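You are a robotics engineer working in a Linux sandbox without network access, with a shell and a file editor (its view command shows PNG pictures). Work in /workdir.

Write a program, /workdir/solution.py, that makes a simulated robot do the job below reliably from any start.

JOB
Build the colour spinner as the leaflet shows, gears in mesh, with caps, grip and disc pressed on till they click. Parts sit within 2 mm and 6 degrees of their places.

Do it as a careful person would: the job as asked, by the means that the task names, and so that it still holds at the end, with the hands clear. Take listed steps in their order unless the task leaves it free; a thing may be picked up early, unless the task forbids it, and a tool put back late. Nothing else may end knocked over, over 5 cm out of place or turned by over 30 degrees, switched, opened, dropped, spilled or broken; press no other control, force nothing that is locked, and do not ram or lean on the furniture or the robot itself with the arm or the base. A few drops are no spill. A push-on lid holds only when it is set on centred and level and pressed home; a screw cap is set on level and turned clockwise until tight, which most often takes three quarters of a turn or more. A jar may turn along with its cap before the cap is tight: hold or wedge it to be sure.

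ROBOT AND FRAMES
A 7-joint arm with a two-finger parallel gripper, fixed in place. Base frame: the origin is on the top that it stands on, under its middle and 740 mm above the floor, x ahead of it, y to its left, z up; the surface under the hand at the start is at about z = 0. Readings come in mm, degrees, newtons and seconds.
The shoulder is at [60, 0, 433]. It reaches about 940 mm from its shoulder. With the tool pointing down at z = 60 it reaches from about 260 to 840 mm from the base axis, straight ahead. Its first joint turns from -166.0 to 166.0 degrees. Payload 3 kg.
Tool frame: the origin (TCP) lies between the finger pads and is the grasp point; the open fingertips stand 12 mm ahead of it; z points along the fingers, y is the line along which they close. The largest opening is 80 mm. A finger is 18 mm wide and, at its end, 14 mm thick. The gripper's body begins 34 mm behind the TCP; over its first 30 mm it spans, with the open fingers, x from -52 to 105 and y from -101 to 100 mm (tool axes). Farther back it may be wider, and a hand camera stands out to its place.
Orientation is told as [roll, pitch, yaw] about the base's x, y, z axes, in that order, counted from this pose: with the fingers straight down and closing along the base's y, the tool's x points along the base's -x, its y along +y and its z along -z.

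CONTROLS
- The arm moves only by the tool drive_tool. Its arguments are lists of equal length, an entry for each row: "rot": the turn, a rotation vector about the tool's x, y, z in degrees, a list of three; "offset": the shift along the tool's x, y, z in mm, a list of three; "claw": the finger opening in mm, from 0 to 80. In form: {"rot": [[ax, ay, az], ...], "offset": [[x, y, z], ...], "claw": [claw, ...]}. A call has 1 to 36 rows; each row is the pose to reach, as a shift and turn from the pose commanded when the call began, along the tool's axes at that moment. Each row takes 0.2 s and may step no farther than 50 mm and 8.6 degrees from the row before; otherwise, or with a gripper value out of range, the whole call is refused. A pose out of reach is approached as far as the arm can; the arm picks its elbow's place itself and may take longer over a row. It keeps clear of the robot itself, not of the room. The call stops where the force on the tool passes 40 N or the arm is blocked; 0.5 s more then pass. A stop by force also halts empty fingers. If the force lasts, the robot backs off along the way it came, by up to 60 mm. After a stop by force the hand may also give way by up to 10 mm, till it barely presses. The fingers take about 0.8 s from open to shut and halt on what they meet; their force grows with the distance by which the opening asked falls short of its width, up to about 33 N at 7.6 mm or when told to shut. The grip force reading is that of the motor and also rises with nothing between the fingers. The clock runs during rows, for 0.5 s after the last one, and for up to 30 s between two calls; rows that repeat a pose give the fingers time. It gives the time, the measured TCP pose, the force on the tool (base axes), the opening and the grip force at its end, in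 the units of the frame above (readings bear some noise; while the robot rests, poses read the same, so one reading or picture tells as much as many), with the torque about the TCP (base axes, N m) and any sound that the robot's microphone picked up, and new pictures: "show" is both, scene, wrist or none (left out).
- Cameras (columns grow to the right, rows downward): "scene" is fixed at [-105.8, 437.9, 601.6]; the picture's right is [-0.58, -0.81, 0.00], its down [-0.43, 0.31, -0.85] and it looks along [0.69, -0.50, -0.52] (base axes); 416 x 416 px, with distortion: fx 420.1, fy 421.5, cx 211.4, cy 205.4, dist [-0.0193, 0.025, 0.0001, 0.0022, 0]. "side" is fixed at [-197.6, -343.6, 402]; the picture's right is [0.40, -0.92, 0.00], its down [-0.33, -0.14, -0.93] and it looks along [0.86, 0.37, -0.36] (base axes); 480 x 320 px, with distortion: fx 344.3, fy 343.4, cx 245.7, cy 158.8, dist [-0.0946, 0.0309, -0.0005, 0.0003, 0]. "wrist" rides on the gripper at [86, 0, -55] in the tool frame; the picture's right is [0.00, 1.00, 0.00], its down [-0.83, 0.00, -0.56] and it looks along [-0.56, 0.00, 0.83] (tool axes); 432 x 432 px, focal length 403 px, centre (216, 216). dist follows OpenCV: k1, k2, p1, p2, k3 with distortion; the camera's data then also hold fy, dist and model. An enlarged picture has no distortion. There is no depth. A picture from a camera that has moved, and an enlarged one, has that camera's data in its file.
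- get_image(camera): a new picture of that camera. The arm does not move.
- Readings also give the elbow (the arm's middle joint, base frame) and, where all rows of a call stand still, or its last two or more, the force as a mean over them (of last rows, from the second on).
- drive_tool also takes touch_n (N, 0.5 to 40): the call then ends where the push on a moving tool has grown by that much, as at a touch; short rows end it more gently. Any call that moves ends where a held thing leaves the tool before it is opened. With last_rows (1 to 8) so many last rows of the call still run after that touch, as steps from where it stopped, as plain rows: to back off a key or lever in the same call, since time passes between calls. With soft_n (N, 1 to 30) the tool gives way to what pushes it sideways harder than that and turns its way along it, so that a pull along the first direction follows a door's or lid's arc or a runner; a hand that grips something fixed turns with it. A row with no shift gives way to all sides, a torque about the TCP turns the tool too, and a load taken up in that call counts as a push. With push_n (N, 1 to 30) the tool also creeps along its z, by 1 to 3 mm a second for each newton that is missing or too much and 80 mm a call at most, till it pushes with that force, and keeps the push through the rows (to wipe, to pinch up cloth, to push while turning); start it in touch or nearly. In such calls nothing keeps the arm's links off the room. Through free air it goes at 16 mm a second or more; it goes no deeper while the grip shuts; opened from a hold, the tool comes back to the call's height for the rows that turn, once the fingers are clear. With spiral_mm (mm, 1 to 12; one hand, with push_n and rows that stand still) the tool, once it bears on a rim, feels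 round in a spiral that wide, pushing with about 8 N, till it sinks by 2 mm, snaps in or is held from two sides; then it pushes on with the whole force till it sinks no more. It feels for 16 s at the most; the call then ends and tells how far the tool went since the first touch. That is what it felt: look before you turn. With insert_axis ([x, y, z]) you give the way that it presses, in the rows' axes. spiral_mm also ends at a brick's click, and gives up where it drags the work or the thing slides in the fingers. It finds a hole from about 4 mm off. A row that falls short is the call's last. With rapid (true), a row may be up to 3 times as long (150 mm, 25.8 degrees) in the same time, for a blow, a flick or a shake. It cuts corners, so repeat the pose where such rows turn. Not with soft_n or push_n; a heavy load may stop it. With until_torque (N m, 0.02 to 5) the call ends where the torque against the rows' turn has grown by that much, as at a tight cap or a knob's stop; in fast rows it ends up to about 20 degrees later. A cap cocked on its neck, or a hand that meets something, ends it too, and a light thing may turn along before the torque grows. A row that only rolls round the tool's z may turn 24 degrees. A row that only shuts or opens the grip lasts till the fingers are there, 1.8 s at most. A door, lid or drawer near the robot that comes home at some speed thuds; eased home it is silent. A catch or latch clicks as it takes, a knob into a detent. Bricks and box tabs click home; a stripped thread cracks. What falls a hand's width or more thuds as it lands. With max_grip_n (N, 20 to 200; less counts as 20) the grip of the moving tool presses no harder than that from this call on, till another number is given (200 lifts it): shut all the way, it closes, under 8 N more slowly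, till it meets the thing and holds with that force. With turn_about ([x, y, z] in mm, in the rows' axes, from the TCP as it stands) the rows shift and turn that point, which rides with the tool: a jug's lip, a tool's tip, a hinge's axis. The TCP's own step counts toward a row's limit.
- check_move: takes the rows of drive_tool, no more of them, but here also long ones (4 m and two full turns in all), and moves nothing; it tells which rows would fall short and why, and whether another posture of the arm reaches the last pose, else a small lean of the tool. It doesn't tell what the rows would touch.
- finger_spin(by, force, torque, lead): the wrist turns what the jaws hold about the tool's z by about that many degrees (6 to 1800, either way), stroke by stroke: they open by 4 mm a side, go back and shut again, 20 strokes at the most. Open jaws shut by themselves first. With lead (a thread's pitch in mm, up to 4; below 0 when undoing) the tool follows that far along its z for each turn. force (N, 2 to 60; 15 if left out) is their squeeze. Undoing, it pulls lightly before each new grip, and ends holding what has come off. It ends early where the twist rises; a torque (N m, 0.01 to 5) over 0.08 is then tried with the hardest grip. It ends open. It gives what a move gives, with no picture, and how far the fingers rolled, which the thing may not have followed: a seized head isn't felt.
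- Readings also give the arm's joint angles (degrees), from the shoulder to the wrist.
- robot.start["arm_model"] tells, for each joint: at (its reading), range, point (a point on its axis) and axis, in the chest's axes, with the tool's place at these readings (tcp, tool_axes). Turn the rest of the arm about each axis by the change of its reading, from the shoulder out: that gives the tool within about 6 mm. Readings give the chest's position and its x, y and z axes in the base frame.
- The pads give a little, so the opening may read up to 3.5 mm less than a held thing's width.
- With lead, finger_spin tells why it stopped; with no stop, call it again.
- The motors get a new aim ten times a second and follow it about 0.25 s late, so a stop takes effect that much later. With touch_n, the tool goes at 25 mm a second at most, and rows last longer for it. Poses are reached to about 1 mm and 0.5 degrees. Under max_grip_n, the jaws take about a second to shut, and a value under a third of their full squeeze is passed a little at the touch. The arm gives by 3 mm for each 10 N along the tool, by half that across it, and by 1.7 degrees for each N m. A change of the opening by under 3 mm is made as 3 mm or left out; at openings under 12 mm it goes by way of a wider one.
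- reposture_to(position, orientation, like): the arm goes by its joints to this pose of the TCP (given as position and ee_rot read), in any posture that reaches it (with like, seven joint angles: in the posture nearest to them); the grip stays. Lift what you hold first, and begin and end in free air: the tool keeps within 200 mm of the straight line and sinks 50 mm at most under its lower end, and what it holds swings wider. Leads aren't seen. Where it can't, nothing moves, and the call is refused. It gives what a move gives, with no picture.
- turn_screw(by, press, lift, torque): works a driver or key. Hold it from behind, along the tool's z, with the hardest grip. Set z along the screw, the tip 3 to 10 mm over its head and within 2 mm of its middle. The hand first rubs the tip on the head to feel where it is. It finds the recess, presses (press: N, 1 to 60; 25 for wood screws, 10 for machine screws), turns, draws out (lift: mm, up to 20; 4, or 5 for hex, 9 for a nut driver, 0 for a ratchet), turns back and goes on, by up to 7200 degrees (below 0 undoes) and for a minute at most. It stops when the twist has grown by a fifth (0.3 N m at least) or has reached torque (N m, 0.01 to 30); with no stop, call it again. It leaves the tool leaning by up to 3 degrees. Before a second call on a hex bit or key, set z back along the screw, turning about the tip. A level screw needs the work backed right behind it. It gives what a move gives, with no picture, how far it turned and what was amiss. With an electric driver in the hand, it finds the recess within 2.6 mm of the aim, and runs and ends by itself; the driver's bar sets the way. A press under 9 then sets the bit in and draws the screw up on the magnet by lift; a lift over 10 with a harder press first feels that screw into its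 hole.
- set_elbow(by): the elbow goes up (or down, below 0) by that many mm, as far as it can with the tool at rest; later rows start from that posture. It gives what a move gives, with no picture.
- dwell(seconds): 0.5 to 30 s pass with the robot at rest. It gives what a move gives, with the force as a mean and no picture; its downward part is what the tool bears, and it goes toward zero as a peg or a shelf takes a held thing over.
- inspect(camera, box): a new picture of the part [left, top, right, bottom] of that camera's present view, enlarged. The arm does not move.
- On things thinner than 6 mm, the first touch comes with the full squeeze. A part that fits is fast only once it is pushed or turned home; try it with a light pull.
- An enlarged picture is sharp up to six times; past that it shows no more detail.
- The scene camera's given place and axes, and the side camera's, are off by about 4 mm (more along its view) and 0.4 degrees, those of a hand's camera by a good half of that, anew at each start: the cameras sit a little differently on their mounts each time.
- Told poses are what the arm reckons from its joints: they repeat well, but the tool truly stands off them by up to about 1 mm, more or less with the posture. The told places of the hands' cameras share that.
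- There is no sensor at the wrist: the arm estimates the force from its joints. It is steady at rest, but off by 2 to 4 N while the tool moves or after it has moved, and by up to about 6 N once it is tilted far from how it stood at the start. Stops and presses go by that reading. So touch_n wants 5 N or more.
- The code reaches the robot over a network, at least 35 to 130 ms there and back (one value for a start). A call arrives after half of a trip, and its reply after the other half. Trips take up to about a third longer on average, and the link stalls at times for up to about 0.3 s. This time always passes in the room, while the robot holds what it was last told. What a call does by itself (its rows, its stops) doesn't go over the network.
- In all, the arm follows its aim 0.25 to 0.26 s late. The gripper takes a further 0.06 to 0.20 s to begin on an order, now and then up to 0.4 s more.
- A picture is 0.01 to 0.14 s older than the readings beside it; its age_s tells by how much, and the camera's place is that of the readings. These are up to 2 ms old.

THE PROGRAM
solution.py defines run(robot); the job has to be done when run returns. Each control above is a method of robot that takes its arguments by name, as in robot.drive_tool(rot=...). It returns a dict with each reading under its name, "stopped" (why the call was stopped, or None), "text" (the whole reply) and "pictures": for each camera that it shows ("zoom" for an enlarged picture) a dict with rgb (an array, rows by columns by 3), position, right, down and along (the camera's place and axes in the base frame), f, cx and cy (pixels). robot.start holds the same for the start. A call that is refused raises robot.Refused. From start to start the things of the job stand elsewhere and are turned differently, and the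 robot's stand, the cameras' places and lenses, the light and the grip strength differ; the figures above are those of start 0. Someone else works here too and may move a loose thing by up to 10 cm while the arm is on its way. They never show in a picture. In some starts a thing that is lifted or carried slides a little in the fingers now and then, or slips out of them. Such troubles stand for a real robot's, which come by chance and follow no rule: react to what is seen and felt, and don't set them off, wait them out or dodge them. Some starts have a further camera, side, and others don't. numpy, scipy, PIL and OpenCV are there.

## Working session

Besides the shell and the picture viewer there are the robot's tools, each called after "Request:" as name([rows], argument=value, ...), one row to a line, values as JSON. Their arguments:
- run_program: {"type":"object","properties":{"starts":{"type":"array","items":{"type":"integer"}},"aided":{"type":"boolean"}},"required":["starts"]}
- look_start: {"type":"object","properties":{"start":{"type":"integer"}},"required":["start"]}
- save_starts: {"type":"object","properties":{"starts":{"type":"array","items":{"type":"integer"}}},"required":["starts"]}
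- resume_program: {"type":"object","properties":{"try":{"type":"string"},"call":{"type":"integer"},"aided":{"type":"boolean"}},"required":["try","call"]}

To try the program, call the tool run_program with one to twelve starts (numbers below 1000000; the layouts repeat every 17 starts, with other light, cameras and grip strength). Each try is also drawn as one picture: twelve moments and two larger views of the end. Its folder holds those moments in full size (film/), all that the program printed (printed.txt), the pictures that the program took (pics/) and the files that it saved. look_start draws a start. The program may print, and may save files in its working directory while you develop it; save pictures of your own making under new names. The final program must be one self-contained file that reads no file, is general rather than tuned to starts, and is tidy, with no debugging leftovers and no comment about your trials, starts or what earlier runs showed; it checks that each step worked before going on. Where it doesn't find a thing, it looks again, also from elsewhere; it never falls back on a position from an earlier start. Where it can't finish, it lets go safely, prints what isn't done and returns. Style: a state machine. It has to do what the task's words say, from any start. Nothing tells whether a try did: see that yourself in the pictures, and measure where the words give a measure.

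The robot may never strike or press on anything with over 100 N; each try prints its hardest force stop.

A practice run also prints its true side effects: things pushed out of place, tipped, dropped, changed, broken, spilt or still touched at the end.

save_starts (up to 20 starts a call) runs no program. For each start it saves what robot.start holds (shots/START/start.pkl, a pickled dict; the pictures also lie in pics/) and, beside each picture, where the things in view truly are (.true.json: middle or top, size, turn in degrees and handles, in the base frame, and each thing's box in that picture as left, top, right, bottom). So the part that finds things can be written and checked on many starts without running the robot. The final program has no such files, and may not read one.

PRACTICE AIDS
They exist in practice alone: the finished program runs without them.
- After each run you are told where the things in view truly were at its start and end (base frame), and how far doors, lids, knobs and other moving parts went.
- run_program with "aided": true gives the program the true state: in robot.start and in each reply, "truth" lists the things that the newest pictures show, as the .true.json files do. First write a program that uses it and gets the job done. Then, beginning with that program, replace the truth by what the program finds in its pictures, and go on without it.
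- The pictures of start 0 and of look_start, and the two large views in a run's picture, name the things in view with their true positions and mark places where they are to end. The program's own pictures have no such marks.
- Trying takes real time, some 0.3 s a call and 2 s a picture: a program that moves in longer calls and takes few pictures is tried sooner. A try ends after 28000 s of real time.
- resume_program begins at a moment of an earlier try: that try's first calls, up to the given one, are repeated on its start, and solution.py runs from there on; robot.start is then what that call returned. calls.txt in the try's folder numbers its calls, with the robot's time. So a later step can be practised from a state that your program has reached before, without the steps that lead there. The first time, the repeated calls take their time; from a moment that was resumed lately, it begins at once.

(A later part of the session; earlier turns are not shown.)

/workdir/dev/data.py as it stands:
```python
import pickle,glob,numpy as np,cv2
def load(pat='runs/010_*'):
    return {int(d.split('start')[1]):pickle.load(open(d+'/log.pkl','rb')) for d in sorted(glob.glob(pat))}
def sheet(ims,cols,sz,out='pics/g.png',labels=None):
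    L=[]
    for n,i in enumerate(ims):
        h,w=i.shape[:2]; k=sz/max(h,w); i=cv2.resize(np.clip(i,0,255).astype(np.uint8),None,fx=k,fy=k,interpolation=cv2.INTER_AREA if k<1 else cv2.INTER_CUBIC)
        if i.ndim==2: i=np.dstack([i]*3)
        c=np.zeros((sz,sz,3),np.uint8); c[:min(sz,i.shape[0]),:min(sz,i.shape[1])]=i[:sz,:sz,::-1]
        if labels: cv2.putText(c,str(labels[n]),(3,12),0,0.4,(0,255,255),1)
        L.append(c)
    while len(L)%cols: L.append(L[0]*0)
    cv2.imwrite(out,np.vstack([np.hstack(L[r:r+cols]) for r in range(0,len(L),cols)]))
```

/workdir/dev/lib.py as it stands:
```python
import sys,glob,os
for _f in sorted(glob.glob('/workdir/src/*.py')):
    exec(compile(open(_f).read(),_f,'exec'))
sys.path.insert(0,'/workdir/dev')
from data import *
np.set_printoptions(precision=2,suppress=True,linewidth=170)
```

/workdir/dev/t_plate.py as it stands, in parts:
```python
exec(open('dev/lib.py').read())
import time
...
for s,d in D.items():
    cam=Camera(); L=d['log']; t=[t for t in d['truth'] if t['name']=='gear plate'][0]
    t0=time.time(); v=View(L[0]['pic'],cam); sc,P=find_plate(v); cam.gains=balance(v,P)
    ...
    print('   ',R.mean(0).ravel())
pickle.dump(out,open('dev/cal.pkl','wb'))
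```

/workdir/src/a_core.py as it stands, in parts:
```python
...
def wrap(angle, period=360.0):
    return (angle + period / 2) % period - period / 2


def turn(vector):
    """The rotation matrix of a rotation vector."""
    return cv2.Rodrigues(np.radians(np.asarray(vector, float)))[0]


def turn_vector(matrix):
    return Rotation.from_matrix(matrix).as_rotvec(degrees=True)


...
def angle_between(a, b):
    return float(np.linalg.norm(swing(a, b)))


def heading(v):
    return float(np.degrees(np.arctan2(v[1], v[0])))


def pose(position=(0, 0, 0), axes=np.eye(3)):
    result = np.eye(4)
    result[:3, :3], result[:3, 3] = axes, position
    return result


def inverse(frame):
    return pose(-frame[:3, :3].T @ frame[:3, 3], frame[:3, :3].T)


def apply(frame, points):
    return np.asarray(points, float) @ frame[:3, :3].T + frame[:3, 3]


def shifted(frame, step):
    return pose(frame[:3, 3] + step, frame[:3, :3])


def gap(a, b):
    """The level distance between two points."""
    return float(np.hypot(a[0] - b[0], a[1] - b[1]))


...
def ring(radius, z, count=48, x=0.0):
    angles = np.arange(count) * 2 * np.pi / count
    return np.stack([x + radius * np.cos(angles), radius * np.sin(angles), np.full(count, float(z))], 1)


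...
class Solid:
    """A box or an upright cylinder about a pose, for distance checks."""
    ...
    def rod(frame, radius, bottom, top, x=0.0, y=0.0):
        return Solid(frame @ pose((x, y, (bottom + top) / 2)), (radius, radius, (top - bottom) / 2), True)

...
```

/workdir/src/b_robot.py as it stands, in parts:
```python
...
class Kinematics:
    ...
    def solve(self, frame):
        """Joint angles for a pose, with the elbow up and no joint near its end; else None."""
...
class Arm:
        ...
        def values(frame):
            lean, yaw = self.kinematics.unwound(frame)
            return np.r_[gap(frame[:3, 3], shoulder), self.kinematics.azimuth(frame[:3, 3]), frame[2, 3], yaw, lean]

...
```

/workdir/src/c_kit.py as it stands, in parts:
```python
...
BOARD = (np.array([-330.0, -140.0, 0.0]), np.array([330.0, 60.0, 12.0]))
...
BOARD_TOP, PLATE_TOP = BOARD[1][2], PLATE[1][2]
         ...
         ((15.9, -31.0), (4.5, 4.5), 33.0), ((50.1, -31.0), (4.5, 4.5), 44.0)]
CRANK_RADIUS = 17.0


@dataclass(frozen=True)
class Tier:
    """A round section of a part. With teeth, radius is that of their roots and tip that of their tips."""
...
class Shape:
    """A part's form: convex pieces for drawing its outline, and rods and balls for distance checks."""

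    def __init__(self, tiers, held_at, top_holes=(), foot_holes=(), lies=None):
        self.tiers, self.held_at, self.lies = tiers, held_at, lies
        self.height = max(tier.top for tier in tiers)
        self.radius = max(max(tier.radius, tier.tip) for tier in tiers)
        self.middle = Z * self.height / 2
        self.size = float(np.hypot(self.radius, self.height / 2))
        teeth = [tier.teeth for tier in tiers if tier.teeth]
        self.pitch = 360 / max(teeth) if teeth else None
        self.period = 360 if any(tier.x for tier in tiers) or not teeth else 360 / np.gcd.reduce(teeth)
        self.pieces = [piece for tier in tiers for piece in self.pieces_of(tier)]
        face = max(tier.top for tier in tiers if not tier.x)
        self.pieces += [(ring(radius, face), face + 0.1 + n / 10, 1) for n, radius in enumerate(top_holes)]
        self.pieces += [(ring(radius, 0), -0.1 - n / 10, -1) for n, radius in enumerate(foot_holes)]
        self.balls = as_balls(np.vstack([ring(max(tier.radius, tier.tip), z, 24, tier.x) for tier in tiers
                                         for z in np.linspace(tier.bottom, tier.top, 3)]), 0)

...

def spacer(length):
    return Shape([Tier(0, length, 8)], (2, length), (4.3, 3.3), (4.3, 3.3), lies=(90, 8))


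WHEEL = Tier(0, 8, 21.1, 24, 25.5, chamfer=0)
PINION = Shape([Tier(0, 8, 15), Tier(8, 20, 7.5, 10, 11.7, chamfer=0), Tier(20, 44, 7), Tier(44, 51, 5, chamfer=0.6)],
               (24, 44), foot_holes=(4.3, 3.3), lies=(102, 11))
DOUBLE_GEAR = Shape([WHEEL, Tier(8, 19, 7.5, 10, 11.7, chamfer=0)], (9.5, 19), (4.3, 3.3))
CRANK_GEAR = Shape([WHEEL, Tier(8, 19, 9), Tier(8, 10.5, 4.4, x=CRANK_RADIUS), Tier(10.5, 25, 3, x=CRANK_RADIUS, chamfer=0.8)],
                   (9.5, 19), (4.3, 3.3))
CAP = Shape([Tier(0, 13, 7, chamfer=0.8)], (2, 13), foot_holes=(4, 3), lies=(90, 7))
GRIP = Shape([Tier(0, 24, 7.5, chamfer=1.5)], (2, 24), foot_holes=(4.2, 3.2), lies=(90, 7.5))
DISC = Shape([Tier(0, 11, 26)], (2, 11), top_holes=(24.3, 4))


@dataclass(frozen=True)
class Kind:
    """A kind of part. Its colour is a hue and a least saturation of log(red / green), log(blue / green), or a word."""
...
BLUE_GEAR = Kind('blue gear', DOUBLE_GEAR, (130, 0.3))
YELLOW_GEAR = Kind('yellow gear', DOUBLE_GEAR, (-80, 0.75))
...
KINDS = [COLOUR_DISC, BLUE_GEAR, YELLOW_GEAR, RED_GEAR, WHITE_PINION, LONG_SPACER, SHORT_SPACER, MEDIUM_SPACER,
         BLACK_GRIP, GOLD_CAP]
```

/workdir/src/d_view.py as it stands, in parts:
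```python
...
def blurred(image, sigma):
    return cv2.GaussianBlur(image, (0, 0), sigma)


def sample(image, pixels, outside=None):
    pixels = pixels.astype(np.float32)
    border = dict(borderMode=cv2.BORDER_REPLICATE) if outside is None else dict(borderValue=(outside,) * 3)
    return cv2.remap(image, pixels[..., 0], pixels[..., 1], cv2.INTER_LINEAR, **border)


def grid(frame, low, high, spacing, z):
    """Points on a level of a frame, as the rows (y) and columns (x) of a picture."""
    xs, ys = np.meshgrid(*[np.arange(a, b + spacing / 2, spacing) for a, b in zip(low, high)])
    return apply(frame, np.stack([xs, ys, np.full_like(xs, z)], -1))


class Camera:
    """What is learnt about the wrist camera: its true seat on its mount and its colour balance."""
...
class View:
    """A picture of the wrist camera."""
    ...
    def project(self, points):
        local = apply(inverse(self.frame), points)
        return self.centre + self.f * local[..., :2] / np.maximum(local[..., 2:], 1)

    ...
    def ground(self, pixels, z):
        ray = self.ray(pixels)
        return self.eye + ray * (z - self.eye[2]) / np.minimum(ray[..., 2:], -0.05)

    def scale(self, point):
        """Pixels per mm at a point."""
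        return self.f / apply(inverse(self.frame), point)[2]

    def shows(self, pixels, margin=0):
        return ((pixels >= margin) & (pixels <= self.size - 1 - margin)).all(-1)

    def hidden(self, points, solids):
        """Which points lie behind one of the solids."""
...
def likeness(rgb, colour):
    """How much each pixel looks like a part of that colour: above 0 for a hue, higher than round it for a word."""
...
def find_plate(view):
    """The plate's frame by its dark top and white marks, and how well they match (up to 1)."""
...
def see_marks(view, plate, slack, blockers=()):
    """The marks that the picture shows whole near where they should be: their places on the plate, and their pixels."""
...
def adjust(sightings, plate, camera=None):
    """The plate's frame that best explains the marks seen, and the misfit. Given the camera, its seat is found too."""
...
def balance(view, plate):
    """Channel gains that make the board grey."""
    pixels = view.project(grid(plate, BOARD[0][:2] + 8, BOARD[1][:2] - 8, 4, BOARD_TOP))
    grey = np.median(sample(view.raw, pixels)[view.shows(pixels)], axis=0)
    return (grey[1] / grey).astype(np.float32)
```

View /workdir/pics/g.png

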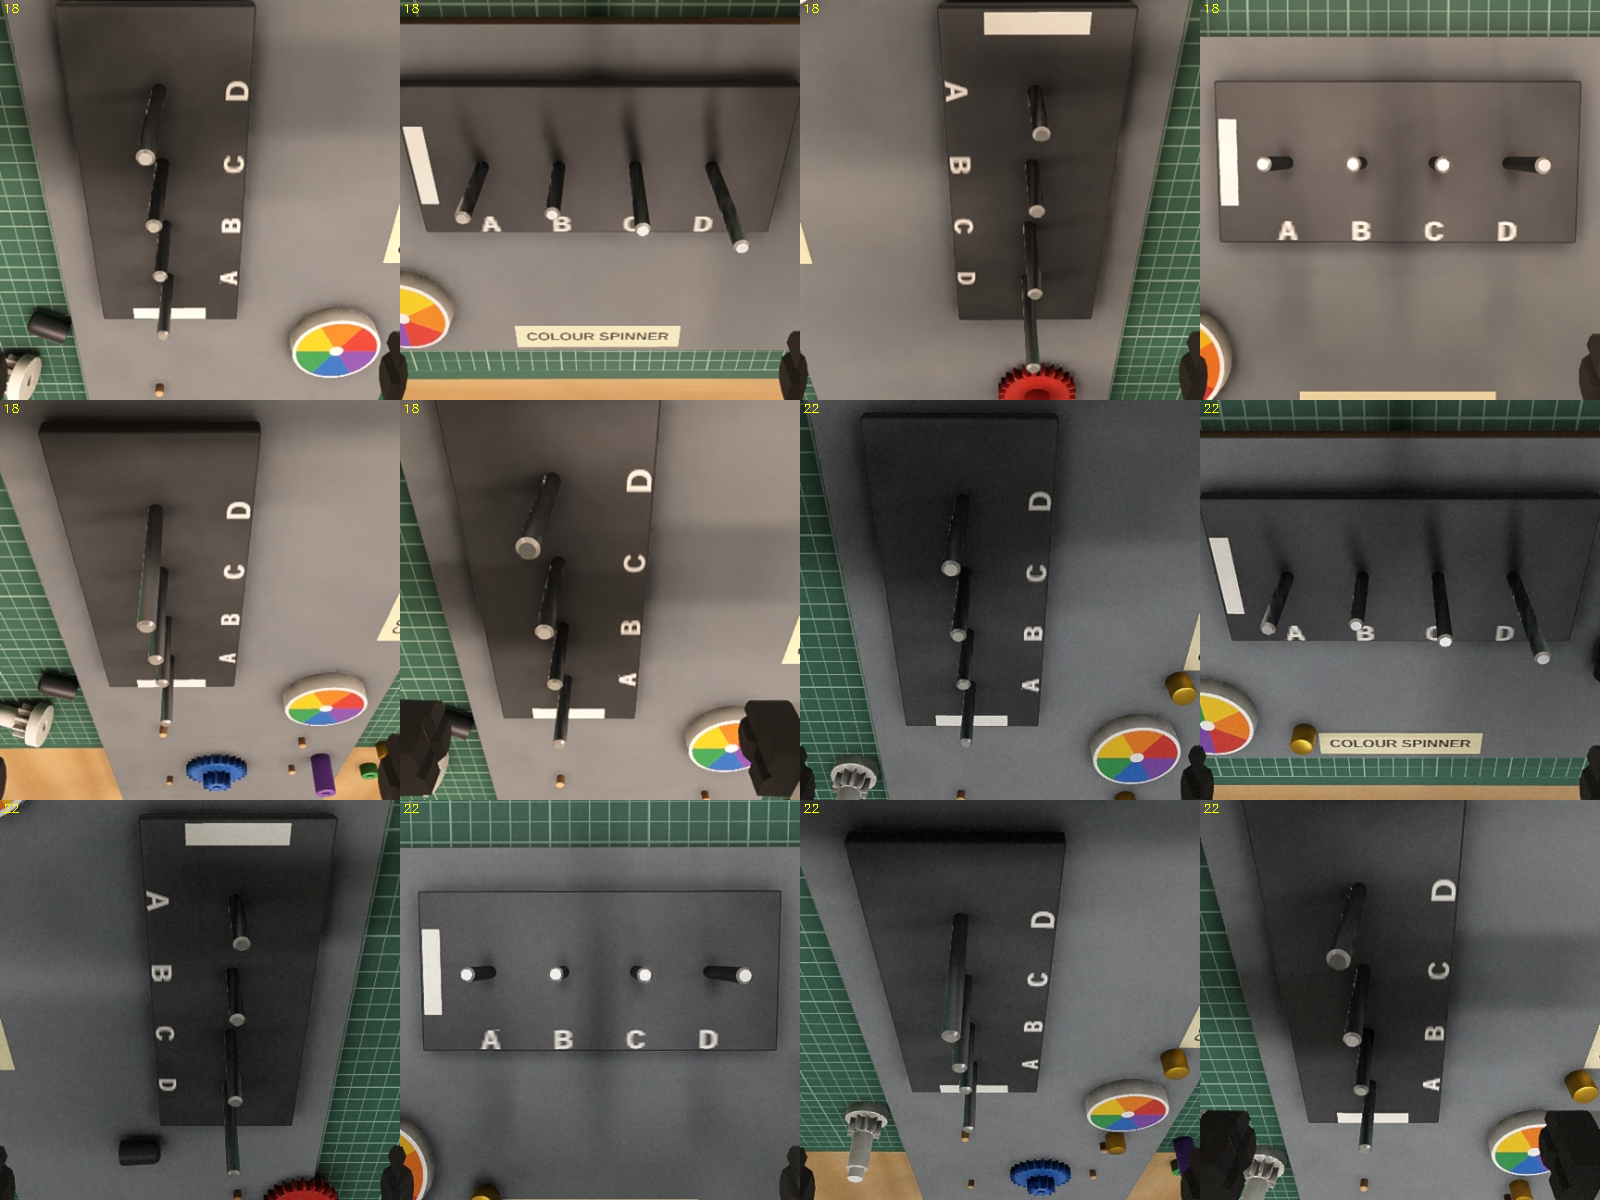

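```bash
cd /workdir && cat > dev/t_ba.py <<'E'
exec(open('dev/lib.py').read())
MARKS[:]=[((-78.4,0.0),(4.0,20.5),328.0),((-51.5,-32.5),(4.5,4.5),45.0),((-17.2,-32.3),(4.5,4.5),52.0),((17.0,-32.4),(4.5,4.5),33.0),((51.7,-32.5),(4.5,4.5),44.0)]
D=load(); out={}; ALL={}; AR=[]
def tip(v,P,x,z):
    p=apply(P,(x,0,z)); pts=grid(P,(x-4.5,-4.5),(x+4.5,4.5),.1,z); px=v.project(pts)
    if not v.shows(px).all(): return None
    g=sample(v.rgb.mean(2),px); gx,gy=cv2.Sobel(blurred(g,2),-1,1,0),cv2.Sobel(blurred(g,2),-1,0,1)
    best=(0,)
    a=np.linspace(0,2*np.pi,40,endpoint=False)
    for r in (2.0,):
      sc=sum(np.sqrt(np.abs(np.roll(gx*np.cos(t)+gy*np.sin(t),(-int(round(r*10*np.sin(t))),-int(round(r*10*np.cos(t)))),(0,1)))) for t in a)
    sc=blurred(sc,1.5)[30:61,30:61]; i,j=np.unravel_index(sc.argmax(),sc.shape)
    return px[i+30,j+30]
for s,d in D.items():
    cam=Camera(); L=d['log']; t=[t for t in d['truth'] if t['name']=='gear plate'][0]
    v=View(L[0]['pic'],cam); sc,P=find_plate(v); cam.gains=balance(v,P)
    S=[]
    for e in L:
        if e['name']=='plate':
            v=View(e['pic'],cam); B=[Solid.rod(P,3.5,22,z,x) for x,z in AXLES.values()]; m=see_marks(v,P,10); S.append((v,m)); P,mis=adjust(S,P,cam)
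    S=[(v,see_marks(v,P,3,B)) for v,m in S]; P,mis=adjust(S,P,cam)
    print(s,L[0]['pic']['f'],[''.join(str([mm[0][0] for mm in MARKS].index(p[0])) for p,_ in m) for v,m in S],'%.2f'%mis,P[:3,3]-(t['centre'][:2]+[0]),'%.2f'%wrap(heading(P[:3,0])-t['yaw']),cam.seat[:3,3],turn_vector(cam.seat[:3,:3]))
    out[s]=(cam.seat,cam.gains,P)
    T=[]
    for x,z in AXLES.values():
        ob=[(v,tip(v,P,x,z)) for v,m in S]; ob=[o for o in ob if o[1] is not None]
        r=least_squares(lambda q:np.ravel([(v.project(apply(P,q))-px)/v.scale(P[:3,3]) for v,px in ob])/.15,[x,0,z],loss='cauchy'); T.append(r.x)
    print('    ',np.ravel(T)); ALL[s]=T
    # pegs
    G=[]
    for px,py in PEGS:
        e=[e for e in L if e['name']=='survey'][0 if px<0 else 2]; v=View(e['pic'],cam)
        pts=grid(P,(px-8,py-8),(px+8,py+8),.25,18); lk=blurred(likeness(sample(v.rgb,v.project(pts)),(-55,0.1)),6); i=np.unravel_index(lk.argmax(),lk.shape)
        G.append(apply(inverse(P),pts[i])[:2])
    AR.append(G)
print(np.median(list(ALL.values()),0)); print(np.median(AR,0).ravel()); print(np.std(AR,0).ravel())
pickle.dump(out,open('dev/cal.pkl','wb'))
E
python3 dev/t_ba.py
```

```text
18 402.7 ['1234', '014', '01234', '01234', '124', '1234'] 0.14 [-0.91 -1.34  0.83] -0.01 [1.85 1.63 1.94] [-0.17 -0.05  0.08]
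     [-51.25  -0.14  61.57 -16.77  -0.26  58.91  17.71  -0.43  69.07  52.02  -0.57  78.95]
19 402.7 ['1234', '014', '01234', '012', '14', '1234'] 0.14 [ 1.25 -0.73  0.03] 0.07 [-0.73 -1.54 -0.17] [ 0.07  0.05 -0.01]
     [-51.17   0.1   61.68 -16.78  -0.15  59.06  17.71  -0.24  69.16  52.11  -0.38  79.04]
21 402.7 ['1234', '014', '01234', '01234', '124', '1234'] 0.14 [-0.04 -0.54  0.73] -0.14 [-1.38  2.07  2.65] [ 0.05  0.02 -0.06]
     [-51.22  -0.14  61.41 -16.73  -0.26  58.94  17.8   -0.38  69.05  52.22  -0.45  79.04]
22 402.7 ['1234', '014', '01234', '01234', '1234', '1234'] 0.10 [0.63 0.23 0.51] 0.11 [ 0.86 -1.17  0.36] [ 0.09 -0.03 -0.01]
     [-51.22  -0.07  61.5  -16.75  -0.19  58.9   17.68  -0.35  68.84  52.13  -0.48  78.76]
28 402.7 ['1234', '014', '01234', '01234', '1234', '1234'] 0.14 [ 0.36 -1.18  0.33] 0.22 [ 0.77  0.8  -0.87] [-0.16 -0.03  0.1 ]
     [-51.12  -0.06  61.6  -16.7   -0.17  58.94  17.77  -0.32  68.99  52.23  -0.44  78.8 ]
31 402.7 ['1234', '014', '01234', '01234', '1234', '1234'] 0.10 [0.08 0.55 0.67] 0.56 [-2.97  0.01  1.79] [ 0.1  -0.19 -0.03]
     [-51.04  -0.14  61.67 -16.67  -0.32  59.12  17.7   -0.44  68.86  52.19  -0.64  78.69]
32 402.7 ['1234', '014', '01234', '01234', '1234', '1234'] 0.12 [-0.07  0.34  0.75] 0.45 [-0.18 -0.62  0.78] [ 0.04  0.03 -0.06]
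     [-51.15  -0.08  61.73 -16.66  -0.27  59.16  17.79  -0.3   69.27  52.2   -0.43  79.18]
33 402.7 ['1234', '014', '01234', '01234', '1234', '1234'] 0.11 [0.79 0.05 0.53] 0.03 [ 0.13 -0.35  5.97] [ 0.01 -0.08 -0.04]
     [-51.21  -0.03  61.59 -16.73  -0.15  58.93  17.68  -0.24  69.01  52.1   -0.28  78.9 ]
[[-51.19  -0.07  61.6 ]
 [-16.73  -0.22  58.94]
 [ 17.71  -0.33  69.03]
 [ 52.16  -0.45  78.93]]
[-258.75   10.5  -159.5    10.25  160.5     9.5   261.38    8.87 -234.13  -93.37 -179.75  -93.75 -102.    -98.5   195.13  -95.13  252.75  -92.88]
[0.93 0.94 1.01 1.5  1.76 2.32 0.78 0.92 0.39 0.93 0.47 0.89 0.   0.92 0.52 0.87 5.54 6.66]
```

```bash
cd /workdir && python3 - <<'E'
import re
s=open('src/c_kit.py').read()
a=s.index("AXLES = "); b=s.index("CRANK_RADIUS = ")
s=s[:a]+'''AXLES = {'A': (-51.68, 61.6), 'B': (-17.23, 59.0), 'C': (17.23, 69.0), 'D': (51.68, 79.0)}
PEGS = [(-260, 10), (-160, 10), (160, 10), (260, 10), (-235, -95), (-180, -95), (-110, -95), (195, -95)]
# The white bar and the letters A to D on the plate: middle, half size and area.
MARKS = [((-78.9, 0.0), (4.0, 20.5), 328.0), ((-51.85, -32.35), (4.5, 4.5), 45.0), ((-17.55, -32.05), (4.5, 4.5), 52.0),
         ((16.6, -32.05), (4.5, 4.5), 33.0), ((51.35, -32.05), (4.5, 4.5), 44.0)]
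'''+s[b:]
open('src/c_kit.py','w').write(s)
s=open('dev/t_ba.py').read()
s=re.sub(r"MARKS\[:\]=.*\n","",s); open('dev/t_ba.py','w').write(s)
E
python3 dev/t_ba.py | tail -9
cat > src/e_fit.py <<'E'


# ---------------------------------------------------------------- fitting a part's outline to a picture

@dataclass
class Outline:
    """Points of a part's visible edges, their outward normals in the picture, and which are on its silhouette."""
    points: np.ndarray
    normals: np.ndarray
    outer: np.ndarray


def outline(shape, frame, view, spacing, blockers=()):
    """The edges that a part at this pose shows, with a point for every so many mm."""
    eye = apply(inverse(frame), view.eye)
    pieces = [(points, level) for points, level, facing in shape.pieces if facing * (eye[2] - points[0, 2]) >= 0]
    pieces.sort(key=lambda piece: (-abs(eye[2] - piece[1]), -gap(piece[0].mean(0), eye)))
    middle = apply(frame, shape.middle)
    centre, zoom = view.project(middle), 150 / (shape.size * view.scale(middle))
    canvas = np.zeros((400, 400), np.uint8)
    corners = np.vstack([points for points, _ in pieces])
    pixels = (view.project(apply(frame, corners)) - centre) * zoom + 200
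    starts, ends, owners, first = [], [], [], 0
    for number, (points, _) in enumerate(pieces, 1):
        hull = first + cv2.convexHull(pixels[first:first + len(points)].astype(np.float32), returnPoints=False)[:, 0]
        cv2.fillConvexPoly(canvas, np.round(pixels[hull] * 16).astype(np.int32), number, shift=4)
        starts, ends, owners = starts + list(hull), ends + list(np.roll(hull, -1)), owners + [number] * len(hull)
        first += len(points)
    starts, ends, owners = np.array(starts), np.array(ends), np.array(owners)
    steps = pixels[ends] - pixels[starts]
    lengths = np.linalg.norm(steps, axis=1) + 1e-9
    marks = np.arange(0.5, lengths.sum(), spacing * 150 / shape.size)
    edge = np.searchsorted(np.cumsum(lengths), marks)
    share = ((marks - np.cumsum(lengths)[edge]) / lengths[edge] + 1)[:, None]
    points = corners[starts[edge]] * (1 - share) + corners[ends[edge]] * share
    normals = steps[edge][:, ::-1] * (1, -1) / lengths[edge, None]
    spots = pixels[starts[edge]] + steps[edge] * share

    def drawn(offset):
        columns, rows = np.clip(np.round(spots + offset * normals), 0, 399).astype(int).T
        return canvas[rows, columns]

    beyond = drawn(2.5)
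    keep = (drawn(-1.5) <= owners[edge]) & (beyond < owners[edge])
    keep &= view.shows((spots - 200) / zoom + centre, 4)
    keep[keep] = ~view.hidden(apply(frame, points[keep]), blockers)
    return Outline(points[keep], normals[keep], beyond[keep] == 0)


class Edges:
    """The edges in a picture, as evidence for the outline of one kind of part."""

    def __init__(self, view, kind, scale, blur):
        """Scale is in pixels per mm at the part, and blur in mm."""
        self.view, self.scale = view, scale
        sigma = max(blur * scale, 0.8)
        layers = np.dstack([np.log(view.rgb + 15), likeness(blurred(view.rgb, 0.7 * sigma), kind.colour)])
        layers = blurred(layers, sigma)
        width = 2.5 * np.hypot(sigma, 1.3)
        self.across = cv2.Sobel(layers, -1, 1, 0, scale=width / 8)
        self.down = cv2.Sobel(layers, -1, 0, 1, scale=width / 8)

    @staticmethod
    def strength(across, down, normals, outer):
        """Evidence for an edge with that normal; the silhouette must also have the part's colour on its inside."""
        cos, sin = normals[..., :1], normals[..., 1:]
        normal, along = across * cos + down * sin, down * cos - across * sin
        step = np.linalg.norm(normal[..., :3], axis=-1) - 0.8 * np.linalg.norm(along[..., :3], axis=-1)
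        step = np.maximum(step, 0) / (np.abs(step) + 0.15)
        inward = -normal[..., 3] / (np.abs(normal[..., 3]) + np.abs(along[..., 3]) + 0.15)
        return np.where(outer, 0.5 * step + 0.5 * inward, 0.8 * step)

    def at(self, pixels, normals, outer):
        return self.strength(sample(self.across, pixels, 0), sample(self.down, pixels, 0), normals, outer)


def search(view, kind, guesses, slack, blockers=()):
    """Slides the outline of each guessed pose by up to slack mm over the picture: scores and moved poses, best first."""
    shape = kind.shape
    scale = view.scale(apply(guesses[0], shape.middle))
    cell = max(0.3, shape.size / 45)
    edges = Edges(view, kind, scale, cell)
    stride, reach = cell * scale, int(slack / cell) + 1
    pixels = np.stack(np.meshgrid(*[np.arange(-reach * stride, size + reach * stride, stride) for size in view.size]), -1)
    across, down = sample(edges.across, pixels, 0), sample(edges.down, pixels, 0)
    ways = np.radians(np.arange(16) * 22.5)
    maps = np.array([[edges.strength(across, down, np.array([np.cos(way), np.sin(way)]), outer) for way in ways]
                     for outer in (False, True)], np.float32)
    windows = np.lib.stride_tricks.sliding_window_view(maps, (2 * reach + 1,) * 2, (2, 3))
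    results = []
    for guess in guesses:
        line = outline(shape, guess, view, shape.size / 9, blockers)
        if len(line.points) < 15:
            continue
        columns, rows = np.round(view.project(apply(guess, line.points)) / stride).astype(int).T
        bins = np.round(np.arctan2(line.normals[:, 1], line.normals[:, 0]) / ways[1]).astype(int) % 16
        scores = windows[line.outer.astype(int), bins, rows, columns].mean(0)
        _, score, _, best = cv2.minMaxLoc(scores)
        middle = apply(guess, shape.middle)
        moved = view.ground(view.project(middle) + (np.array(best) - reach) * stride, middle[2])
        results.append((score, shifted(guess, moved - middle)))
    return sorted(results, key=lambda result: -result[0])


def refine(edges, shape, frame, freedom, axes=np.eye(3), blockers=(), reaches=(1.2, 0.8, 0.5, 0.35, 0.25)):
    """Settles a pose on the nearest edges, and scores it. Freedom: the expected shifts and turns along the axes."""
    view, first = edges.view, frame
    middle = apply(first, shape.middle)
    spread = np.r_[freedom, 10.0 if shape.pitch else 1e-3]

    def posed(values):
        values = values * spread
        rotation = turn(axes @ values[3:6]) @ first[:3, :3] @ turn(Z * values[6])
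        return pose(middle + axes @ values[:3] - rotation @ shape.middle, rotation)

    values = np.zeros(7)
    for reach in reaches:
        line = outline(shape, frame, view, shape.size / 25, blockers)
        if len(line.points) < 30:
            return 0.0, frame
        pixels = view.project(apply(frame, line.points))
        offsets = np.linspace(-1, 1, 25) * max(reach * edges.scale, 2)
        strength = edges.at(pixels[:, None] + offsets[:, None] * line.normals[:, None], line.normals[:, None], line.outer[:, None])
        peak = (strength * (1 - 0.4 * (offsets / offsets[-1]) ** 2)).argmax(1)
        weights = np.maximum(strength[np.arange(len(peak)), peak], 0) * (peak % 24 > 0)
        found = offsets[peak] / edges.scale
        slopes = np.stack([((view.project(apply(posed(values + 1e-3 * step), line.points)) - pixels) * line.normals).sum(1)
                           for step in np.eye(7)], 1) / (1e-3 * edges.scale)
        change = np.zeros(7)
        for width in (reach, reach / 2, reach / 3):
            trust = weights / (1 + ((found - slopes @ change) / width) ** 2) * 40 / len(found) / 0.12 ** 2
            change = np.linalg.solve(slopes.T * trust @ slopes + np.eye(7), slopes.T * trust @ found - values)
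        values += change
        frame = posed(values)
    pixels = view.project(apply(frame, line.points))[:, None] + np.array([[-1.0], [0], [1]]) * line.normals[:, None]
    return float(edges.at(pixels, line.normals[:, None], line.outer[:, None]).max(1).mean()), frame


def spun(frame, angle):
    return frame @ pose(axes=turn(Z * angle))


def fit(view, kind, guesses, slack, freedom, axes=np.eye(3), blockers=(), allowed=None):
    """The score and pose of the best fit near any of the guessed poses, with the turn of its teeth."""
    shape = kind.shape
    if shape.pitch:
        guesses = [spun(guess, shape.pitch * share) for guess in guesses for share in (0, 1 / 3, 2 / 3)]
    edges = Edges(view, kind, view.scale(apply(guesses[0], shape.middle)), 0.12)
    starts = [frame for _, frame in search(view, kind, guesses, slack, blockers) if allowed is None or allowed(frame)]
    results = [refine(edges, shape, frame, freedom, axes, blockers) for frame in starts[:4]]
    score, frame = max(results, key=lambda result: result[0], default=(0.0, guesses[0]))
    if score and shape.pitch and shape.period > shape.pitch:
        turns = [spun(frame, angle) for angle in np.arange(0, shape.period, shape.pitch)]
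        frame = max(turns, key=lambda turned: refine(edges, shape, turned, [1e-3] * 6, axes, blockers, (0.3,))[0])
        score, frame = refine(edges, shape, frame, freedom, axes, blockers)
    return score, frame


def support(plate, point, margin=0.0):
    """The height of the board or of the table under a point."""
    place = apply(inverse(plate), point)[:2]
    on_board = ((place > BOARD[0][:2] - margin) & (place < BOARD[1][:2] + margin)).all()
    return plate[2, 3] + (BOARD_TOP if on_board else 0.0)


def fit_loose(view, kind, spot, plate, slack, blockers=()):
    """Fits a part that rests on the board or the table, upright or otherwise, near the ray through a spot."""
    shape = kind.shape
    attitudes = [(np.eye(3), shape.height / 2), (turn(X * 180), shape.height / 2)]
    if shape.lies:
        tilt, height = shape.lies
        attitudes += [(turn(Z * yaw) @ turn(Y * tilt), height) for yaw in range(0, 360, 15)]
    pixel = view.project(spot)
    levels = {support(plate, spot, margin) for margin in (-slack - 15, slack + 15)}
    guesses = [pose(view.ground(pixel, level + height) - axes @ shape.middle, axes)
               for axes, height in attitudes for level in levels]

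    def rests(frame):
        middle = apply(frame, shape.middle)
        level = middle[2] - (shape.lies[1] if abs(frame[2, 2]) < 0.5 else shape.height / 2)
        return any(abs(level - support(plate, middle, margin)) < 2 for margin in (-4, 4))

    resting = fit(view, kind, guesses, slack, (5, 5, 0.15, 0.3, 0.3, 10), blockers=blockers, allowed=rests)
    if resting[0] > GOOD_FIT and not shape.pitch:
        return resting
    leans = [turn(turn(Z * yaw) @ X * lean) for yaw in range(0, 360, 45) for lean in (12, 24)]
    middle = apply(resting[1], shape.middle)
    guesses = [pose(middle - lean @ resting[1][:3, :3] @ shape.middle, lean @ resting[1][:3, :3]) for lean in leans]
    leaning = fit(view, kind, [resting[1]] + guesses, 6, (5, 5, 4, 6, 6, 10), blockers=blockers)
    return leaning if leaning[0] > resting[0] + 0.04 else resting


GOOD_FIT = 0.5
E
cat > dev/draw.py <<'E'
def overlay(view,kind,frame,blockers=(),text=''):
    im=np.clip(view.raw,0,255).astype(np.uint8).copy()
    l=outline(kind.shape,frame,view,kind.shape.size/25,blockers)
    for p,o in zip(view.project(apply(frame,l.points)),l.outer):
        cv2.circle(im,(int(p[0]*16),int(p[1]*16)),16,(255,0,255) if o else (0,255,255),-1,cv2.LINE_AA,4)
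    if text: cv2.putText(im,text,(4,424),0,0.7,(255,255,255),2)
    return im
E
cat > dev/t_fit.py <<'E'
exec(open('dev/lib.py').read()); exec(open('dev/draw.py').read())
import time
D=load(); CAL=pickle.load(open('dev/cal.pkl','rb')); rng=np.random.default_rng(0)
names=sys.argv[1].split(','); ims=[]
for s,d in D.items():
    cam=Camera(); cam.seat,cam.gains,P=CAL[s]
    for e in d['log']:
        if e['name']!='part': continue
        t=e['truth']; v=View(e['pic'],cam); C=np.array(t['centre'],float)
        if t['name']=='double gear':
            c=sample(v.rgb,v.project(C)[None,None]+[[[40,-40]]])[0,0]; kind=BLUE_GEAR if c[2]>c[0] else YELLOW_GEAR
        else: kind=[k for k in KINDS if k.name==t['name']][0]
        if not any(n in kind.name for n in names): continue
        t0=time.time(); sc,F=fit_loose(v,kind,C+np.r_[rng.uniform(-4,4,2),0],P,8)
        M=apply(F,kind.shape.middle); tilt=angle_between(F[:3,2],Z)
        print(s,'%-13s %.2f'%(kind.name,sc),M-C,'tilt %.1f/%d'%(tilt,t['tilt']),'yaw %.0f/%d'%(heading(F[:3,0] if tilt<60 else F[:3,2]),t['yaw']),'%.1fs'%(time.time()-t0))
        ims.append(overlay(v,kind,F,text='%d %.2f t%.0f'%(s,sc,tilt)))
n=len(ims); cols=4 if n<=16 else 6
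sheet(ims,cols,1600//cols)
E
python3 dev/t_fit.py spacer
```

```text
     [-51.59  -0.01  61.69 -17.17  -0.02  59.13  17.29   0.06  69.23  51.65   0.07  79.14]
33 402.7 ['1234', '014', '01234', '01234', '1234', '1234'] 0.12 [ 0.24 -0.09  0.55] -0.14 [ 0.14 -0.33  5.97] [ 0.02 -0.08 -0.06]
     [-51.71   0.09  61.4  -17.21   0.05  58.93  17.19   0.07  68.96  51.63   0.13  78.9 ]
[[-51.68   0.03  61.43]
 [-17.22   0.04  58.94]
 [ 17.27   0.04  69.09]
 [ 51.67   0.05  78.98]]
[-259.25   10.   -160.     10.12  160.12   10.25  260.88   10.12 -234.25  -93.87 -179.88  -94.   -102.    -98.5   195.    -94.38]
[0.93 0.94 0.93 1.57 2.29 2.7  0.78 0.87 0.47 0.95 0.5  0.89 0.   1.05 0.51 0.84]
18 short spacer  0.56 [-0.36 -0.7   0.86] tilt 179.9/0 yaw -49/-30 0.1s
18 long spacer   0.65 [-0.32 -0.65  0.84] tilt 0.4/0 yaw -3/-125 0.1s
18 medium spacer 0.62 [-0.56 -0.84  0.82] tilt 0.1/0 yaw -5/-157 0.1s
19 long spacer   0.60 [-0.54 -0.69  0.01] tilt 0.4/0 yaw -1/14 0.1s
19 short spacer  0.60 [-0.41 -0.65  0.03] tilt 0.1/0 yaw -1/32 0.1s
19 medium spacer 0.58 [ 0.08 -0.82 -0.01] tilt 179.9/0 yaw 38/-68 0.1s
21 long spacer   0.64 [-0.62 -0.74  0.73] tilt 179.5/0 yaw 49/-92 0.1s
21 short spacer  0.62 [-0.41 -0.31  0.75] tilt 179.9/0 yaw 45/138 0.1s
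21 medium spacer 0.58 [-0.14 -0.29  0.73] tilt 179.8/0 yaw -130/-38 0.1s
22 short spacer  0.57 [-0.31  0.32  0.51] tilt 0.1/0 yaw -1/-105 0.1s
22 long spacer   0.63 [-0.2   0.38  0.47] tilt 0.4/0 yaw -2/75 0.1s
22 medium spacer 0.58 [0.82 0.66 0.46] tilt 0.3/0 yaw -7/-52 0.1s
28 short spacer  0.60 [-0.45 -0.18  0.34] tilt 179.9/0 yaw -40/-18 0.1s
28 long spacer   0.65 [-0.5  -0.1   0.32] tilt 179.6/0 yaw -30/51 0.1s
28 medium spacer 0.59 [ 0.76 -0.74  0.33] tilt 179.8/0 yaw 78/6 0.1s
31 short spacer  0.55 [-0.21  0.62  0.67] tilt 179.9/0 yaw -53/113 0.1s
31 long spacer   0.64 [0.09 0.84 0.65] tilt 179.6/0 yaw -62/101 0.1s
31 medium spacer 0.59 [0.42 0.08 0.65] tilt 0.3/0 yaw -9/55 0.1s
32 long spacer   0.62 [0.36 0.19 0.71] tilt 179.6/0 yaw -70/124 0.1s
32 short spacer  0.59 [-0.17  0.56  0.72] tilt 0.2/0 yaw 0/110 0.1s
32 medium spacer 0.62 [-0.46  0.62  0.69] tilt 0.0/0 yaw 3/120 0.1s
33 short spacer  0.62 [-0.51 -0.48  0.55] tilt 0.1/0 yaw -1/-118 0.1s
33 long spacer   0.65 [-1.17 -0.16  0.52] tilt 0.4/0 yaw -4/131 0.1s
33 medium spacer 0.66 [-0.22  0.58  0.55] tilt 179.9/0 yaw -122/-69 0.1s
```

View /workdir/pics/g.png

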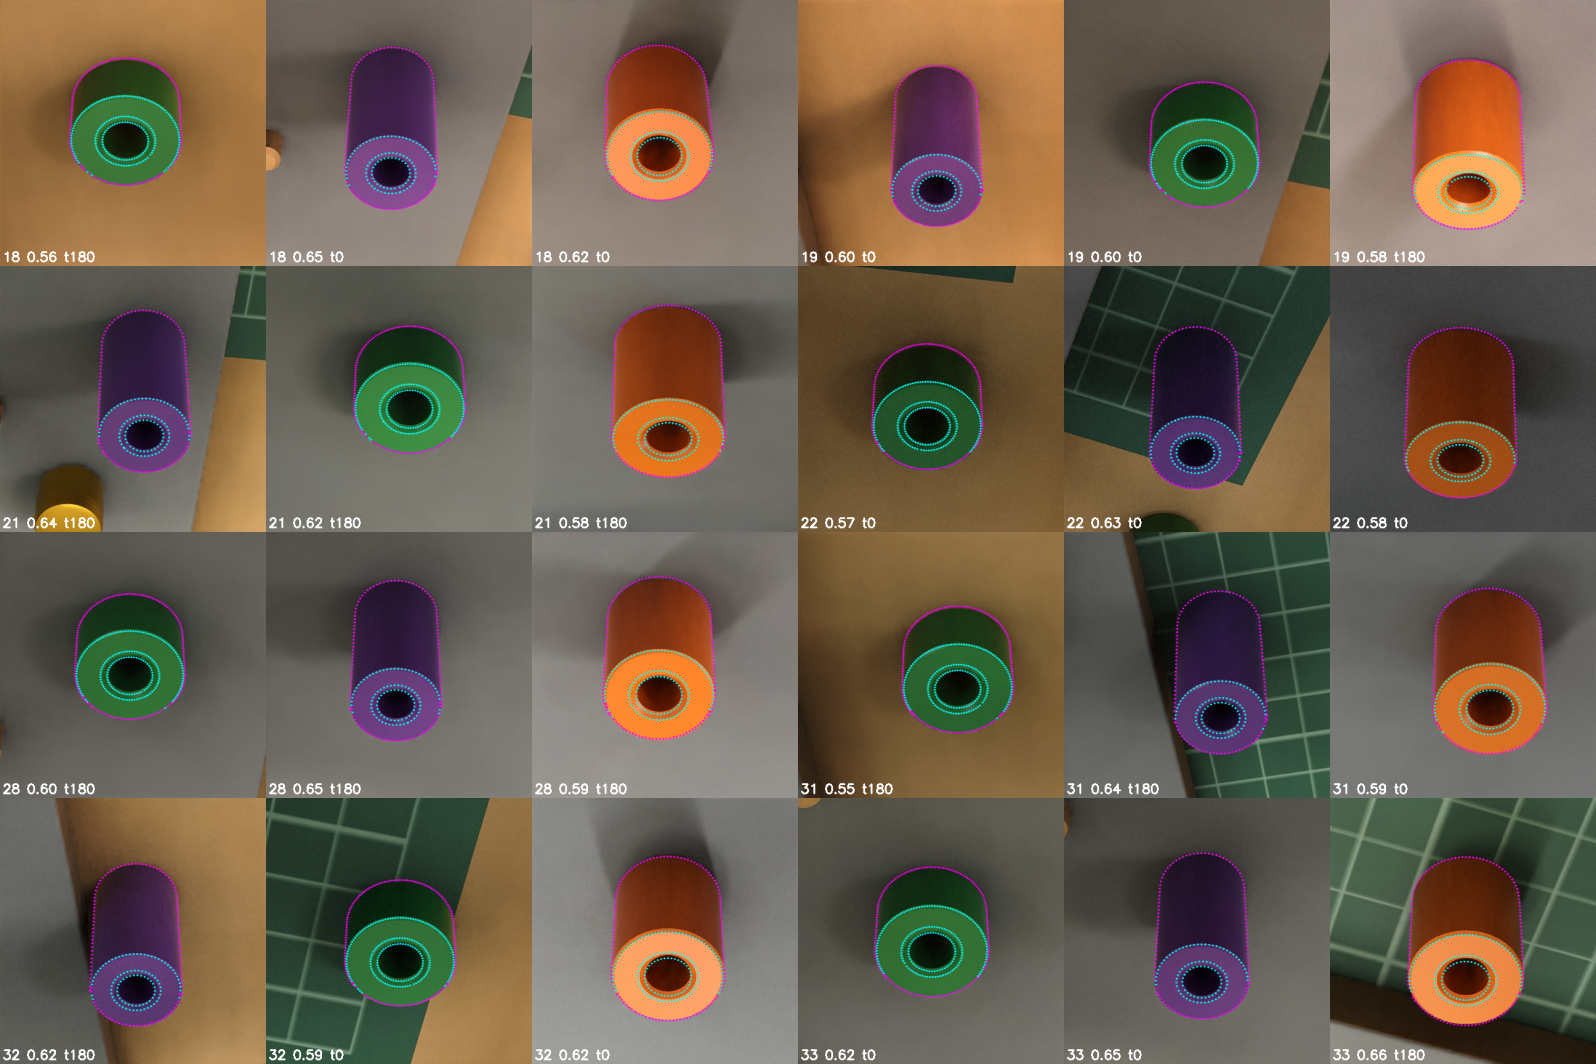

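```bash
cd /workdir && python3 - <<'E'
s=open('src/c_kit.py').read()
s=s.replace('''        self.pieces += [(ring(radius, face), face + 0.1 + n / 10, 1) for n, radius in enumerate(top_holes)]
        self.pieces += [(ring(radius, 0), -0.1 - n / 10, -1) for n, radius in enumerate(foot_holes)]
''','''        self.pieces += [(ring(radius, face - depth), face + 1 / radius, 1) for radius, depth in top_rings]
        self.pieces += [(ring(radius, depth), -1 / radius, -1) for radius, depth in foot_rings]
        self.reversible = len(tiers) == 1 and top_rings == foot_rings
''').replace("top_holes=(), foot_holes=()","top_rings=(), foot_rings=()")
a=s.index("def spacer("); b=s.index("@dataclass(frozen=True)\nclass Kind")
s=s[:a]+'''def spacer(length):
    return Shape([Tier(0, length, 8)], (2, length), BORE, BORE, lies=(90, 8))


BORE = ((4.3, 0), (3.3, 1))
WHEEL = Tier(0, 8, 21.1, 24, 25.5, chamfer=0)
PINION = Shape([Tier(0, 8, 15), Tier(8, 20, 7.5, 10, 11.7, chamfer=0), Tier(20, 44, 7), Tier(44, 51, 5, chamfer=0.6)],
               (24, 44), foot_rings=BORE, lies=(102, 11))
DOUBLE_GEAR = Shape([WHEEL, Tier(8, 19, 7.5, 10, 11.7, chamfer=0)], (9.5, 19), BORE, BORE)
CRANK_GEAR = Shape([WHEEL, Tier(8, 19, 9), Tier(8, 10.5, 4.4, x=CRANK_RADIUS),
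                    Tier(10.5, 25, 3, x=CRANK_RADIUS, chamfer=0.8)], (9.5, 19), BORE, BORE)
CAP = Shape([Tier(0, 13, 7, chamfer=0.5)], (2, 13), foot_rings=BORE, lies=(90, 7))
GRIP = Shape([Tier(0, 24, 7.5, chamfer=1.5)], (2, 24), foot_rings=BORE, lies=(90, 7.5))
DISC = Shape([Tier(0, 11, 26)], (2, 11), ((24.3, 0), (4, 0)), ((6.3, 0),))


'''+s[b:]
open('src/c_kit.py','w').write(s)
s=open('src/e_fit.py').read()
s=s.replace("attitudes = [(np.eye(3), shape.height / 2), (turn(X * 180), shape.height / 2)]","attitudes = [(turn(X * flip), shape.height / 2) for flip in ((0,) if shape.reversible else (0, 180))]")
open('src/e_fit.py','w').write(s)
E
python3 dev/t_fit.py gear
```

```text
18 blue gear     0.59 [-0.62 -0.44  0.4 ] tilt 0.1/0 yaw -5/32 0.5s
18 crank gear    0.58 [-0.6  -1.04  0.38] tilt 0.2/0 yaw 128/135 0.5s
18 yellow gear   0.60 [-1.23 -0.28  0.37] tilt 0.1/0 yaw 171/135 0.5s
19 blue gear     0.57 [-0.68 -0.81 -0.42] tilt 0.1/0 yaw 19/56 0.5s
19 crank gear    0.58 [ -1.05   0.71 -12.86] tilt 167.7/14 yaw 130/-147 0.5s
19 yellow gear   0.61 [ 0.31 -1.1  -0.46] tilt 0.0/0 yaw 8/-135 0.5s
21 blue gear     0.60 [-0.88 -0.83  0.32] tilt 0.2/0 yaw 35/-107 0.5s
21 crank gear    0.55 [0.08 0.28 0.35] tilt 0.2/0 yaw 29/36 0.6s
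21 yellow gear   0.63 [-0.08 -0.26  0.32] tilt 0.1/0 yaw 82/-135 0.5s
22 blue gear     0.61 [-0.1   0.46  0.04] tilt 0.1/0 yaw 13/157 0.5s
22 crank gear    0.62 [  0.24  -0.8  -14.85] tilt 179.9/0 yaw -129/130 0.5s
22 yellow gear   0.62 [0.55 0.65 0.05] tilt 0.1/0 yaw 143/-180 0.4s
28 blue gear     0.60 [-0.08 -0.59 -0.1 ] tilt 0.1/0 yaw 99/136 0.4s
28 crank gear    0.60 [-0.12 -1.28  1.95] tilt 24.6/25 yaw 40/49 0.5s
28 yellow gear   0.64 [ 0.47 -1.68 -0.15] tilt 0.2/0 yaw 172/135 0.4s
31 blue gear     0.60 [-0.18  1.08  0.23] tilt 0.1/0 yaw 98/61 0.4s
31 crank gear    0.59 [0.45 0.22 0.23] tilt 0.0/0 yaw 47/54 0.5s
31 yellow gear   0.64 [0.43 0.75 0.19] tilt 0.2/0 yaw 98/135 0.4s
32 blue gear     0.60 [0.42 0.66 0.3 ] tilt 0.1/0 yaw 93/56 0.4s
32 crank gear    0.58 [0.55 0.77 0.26] tilt 0.0/0 yaw 58/-129 0.4s
32 yellow gear   0.60 [-0.56  0.74  0.24] tilt 0.1/0 yaw 172/135 0.4s
33 blue gear     0.60 [-0.97  0.59  0.11] tilt 0.1/0 yaw 87/50 0.4s
33 crank gear    0.59 [0.24 0.83 0.07] tilt 0.1/0 yaw 47/55 0.5s
33 yellow gear   0.62 [ 0.18 -0.04  0.08] tilt 0.1/0 yaw 7/-135 0.4s
```

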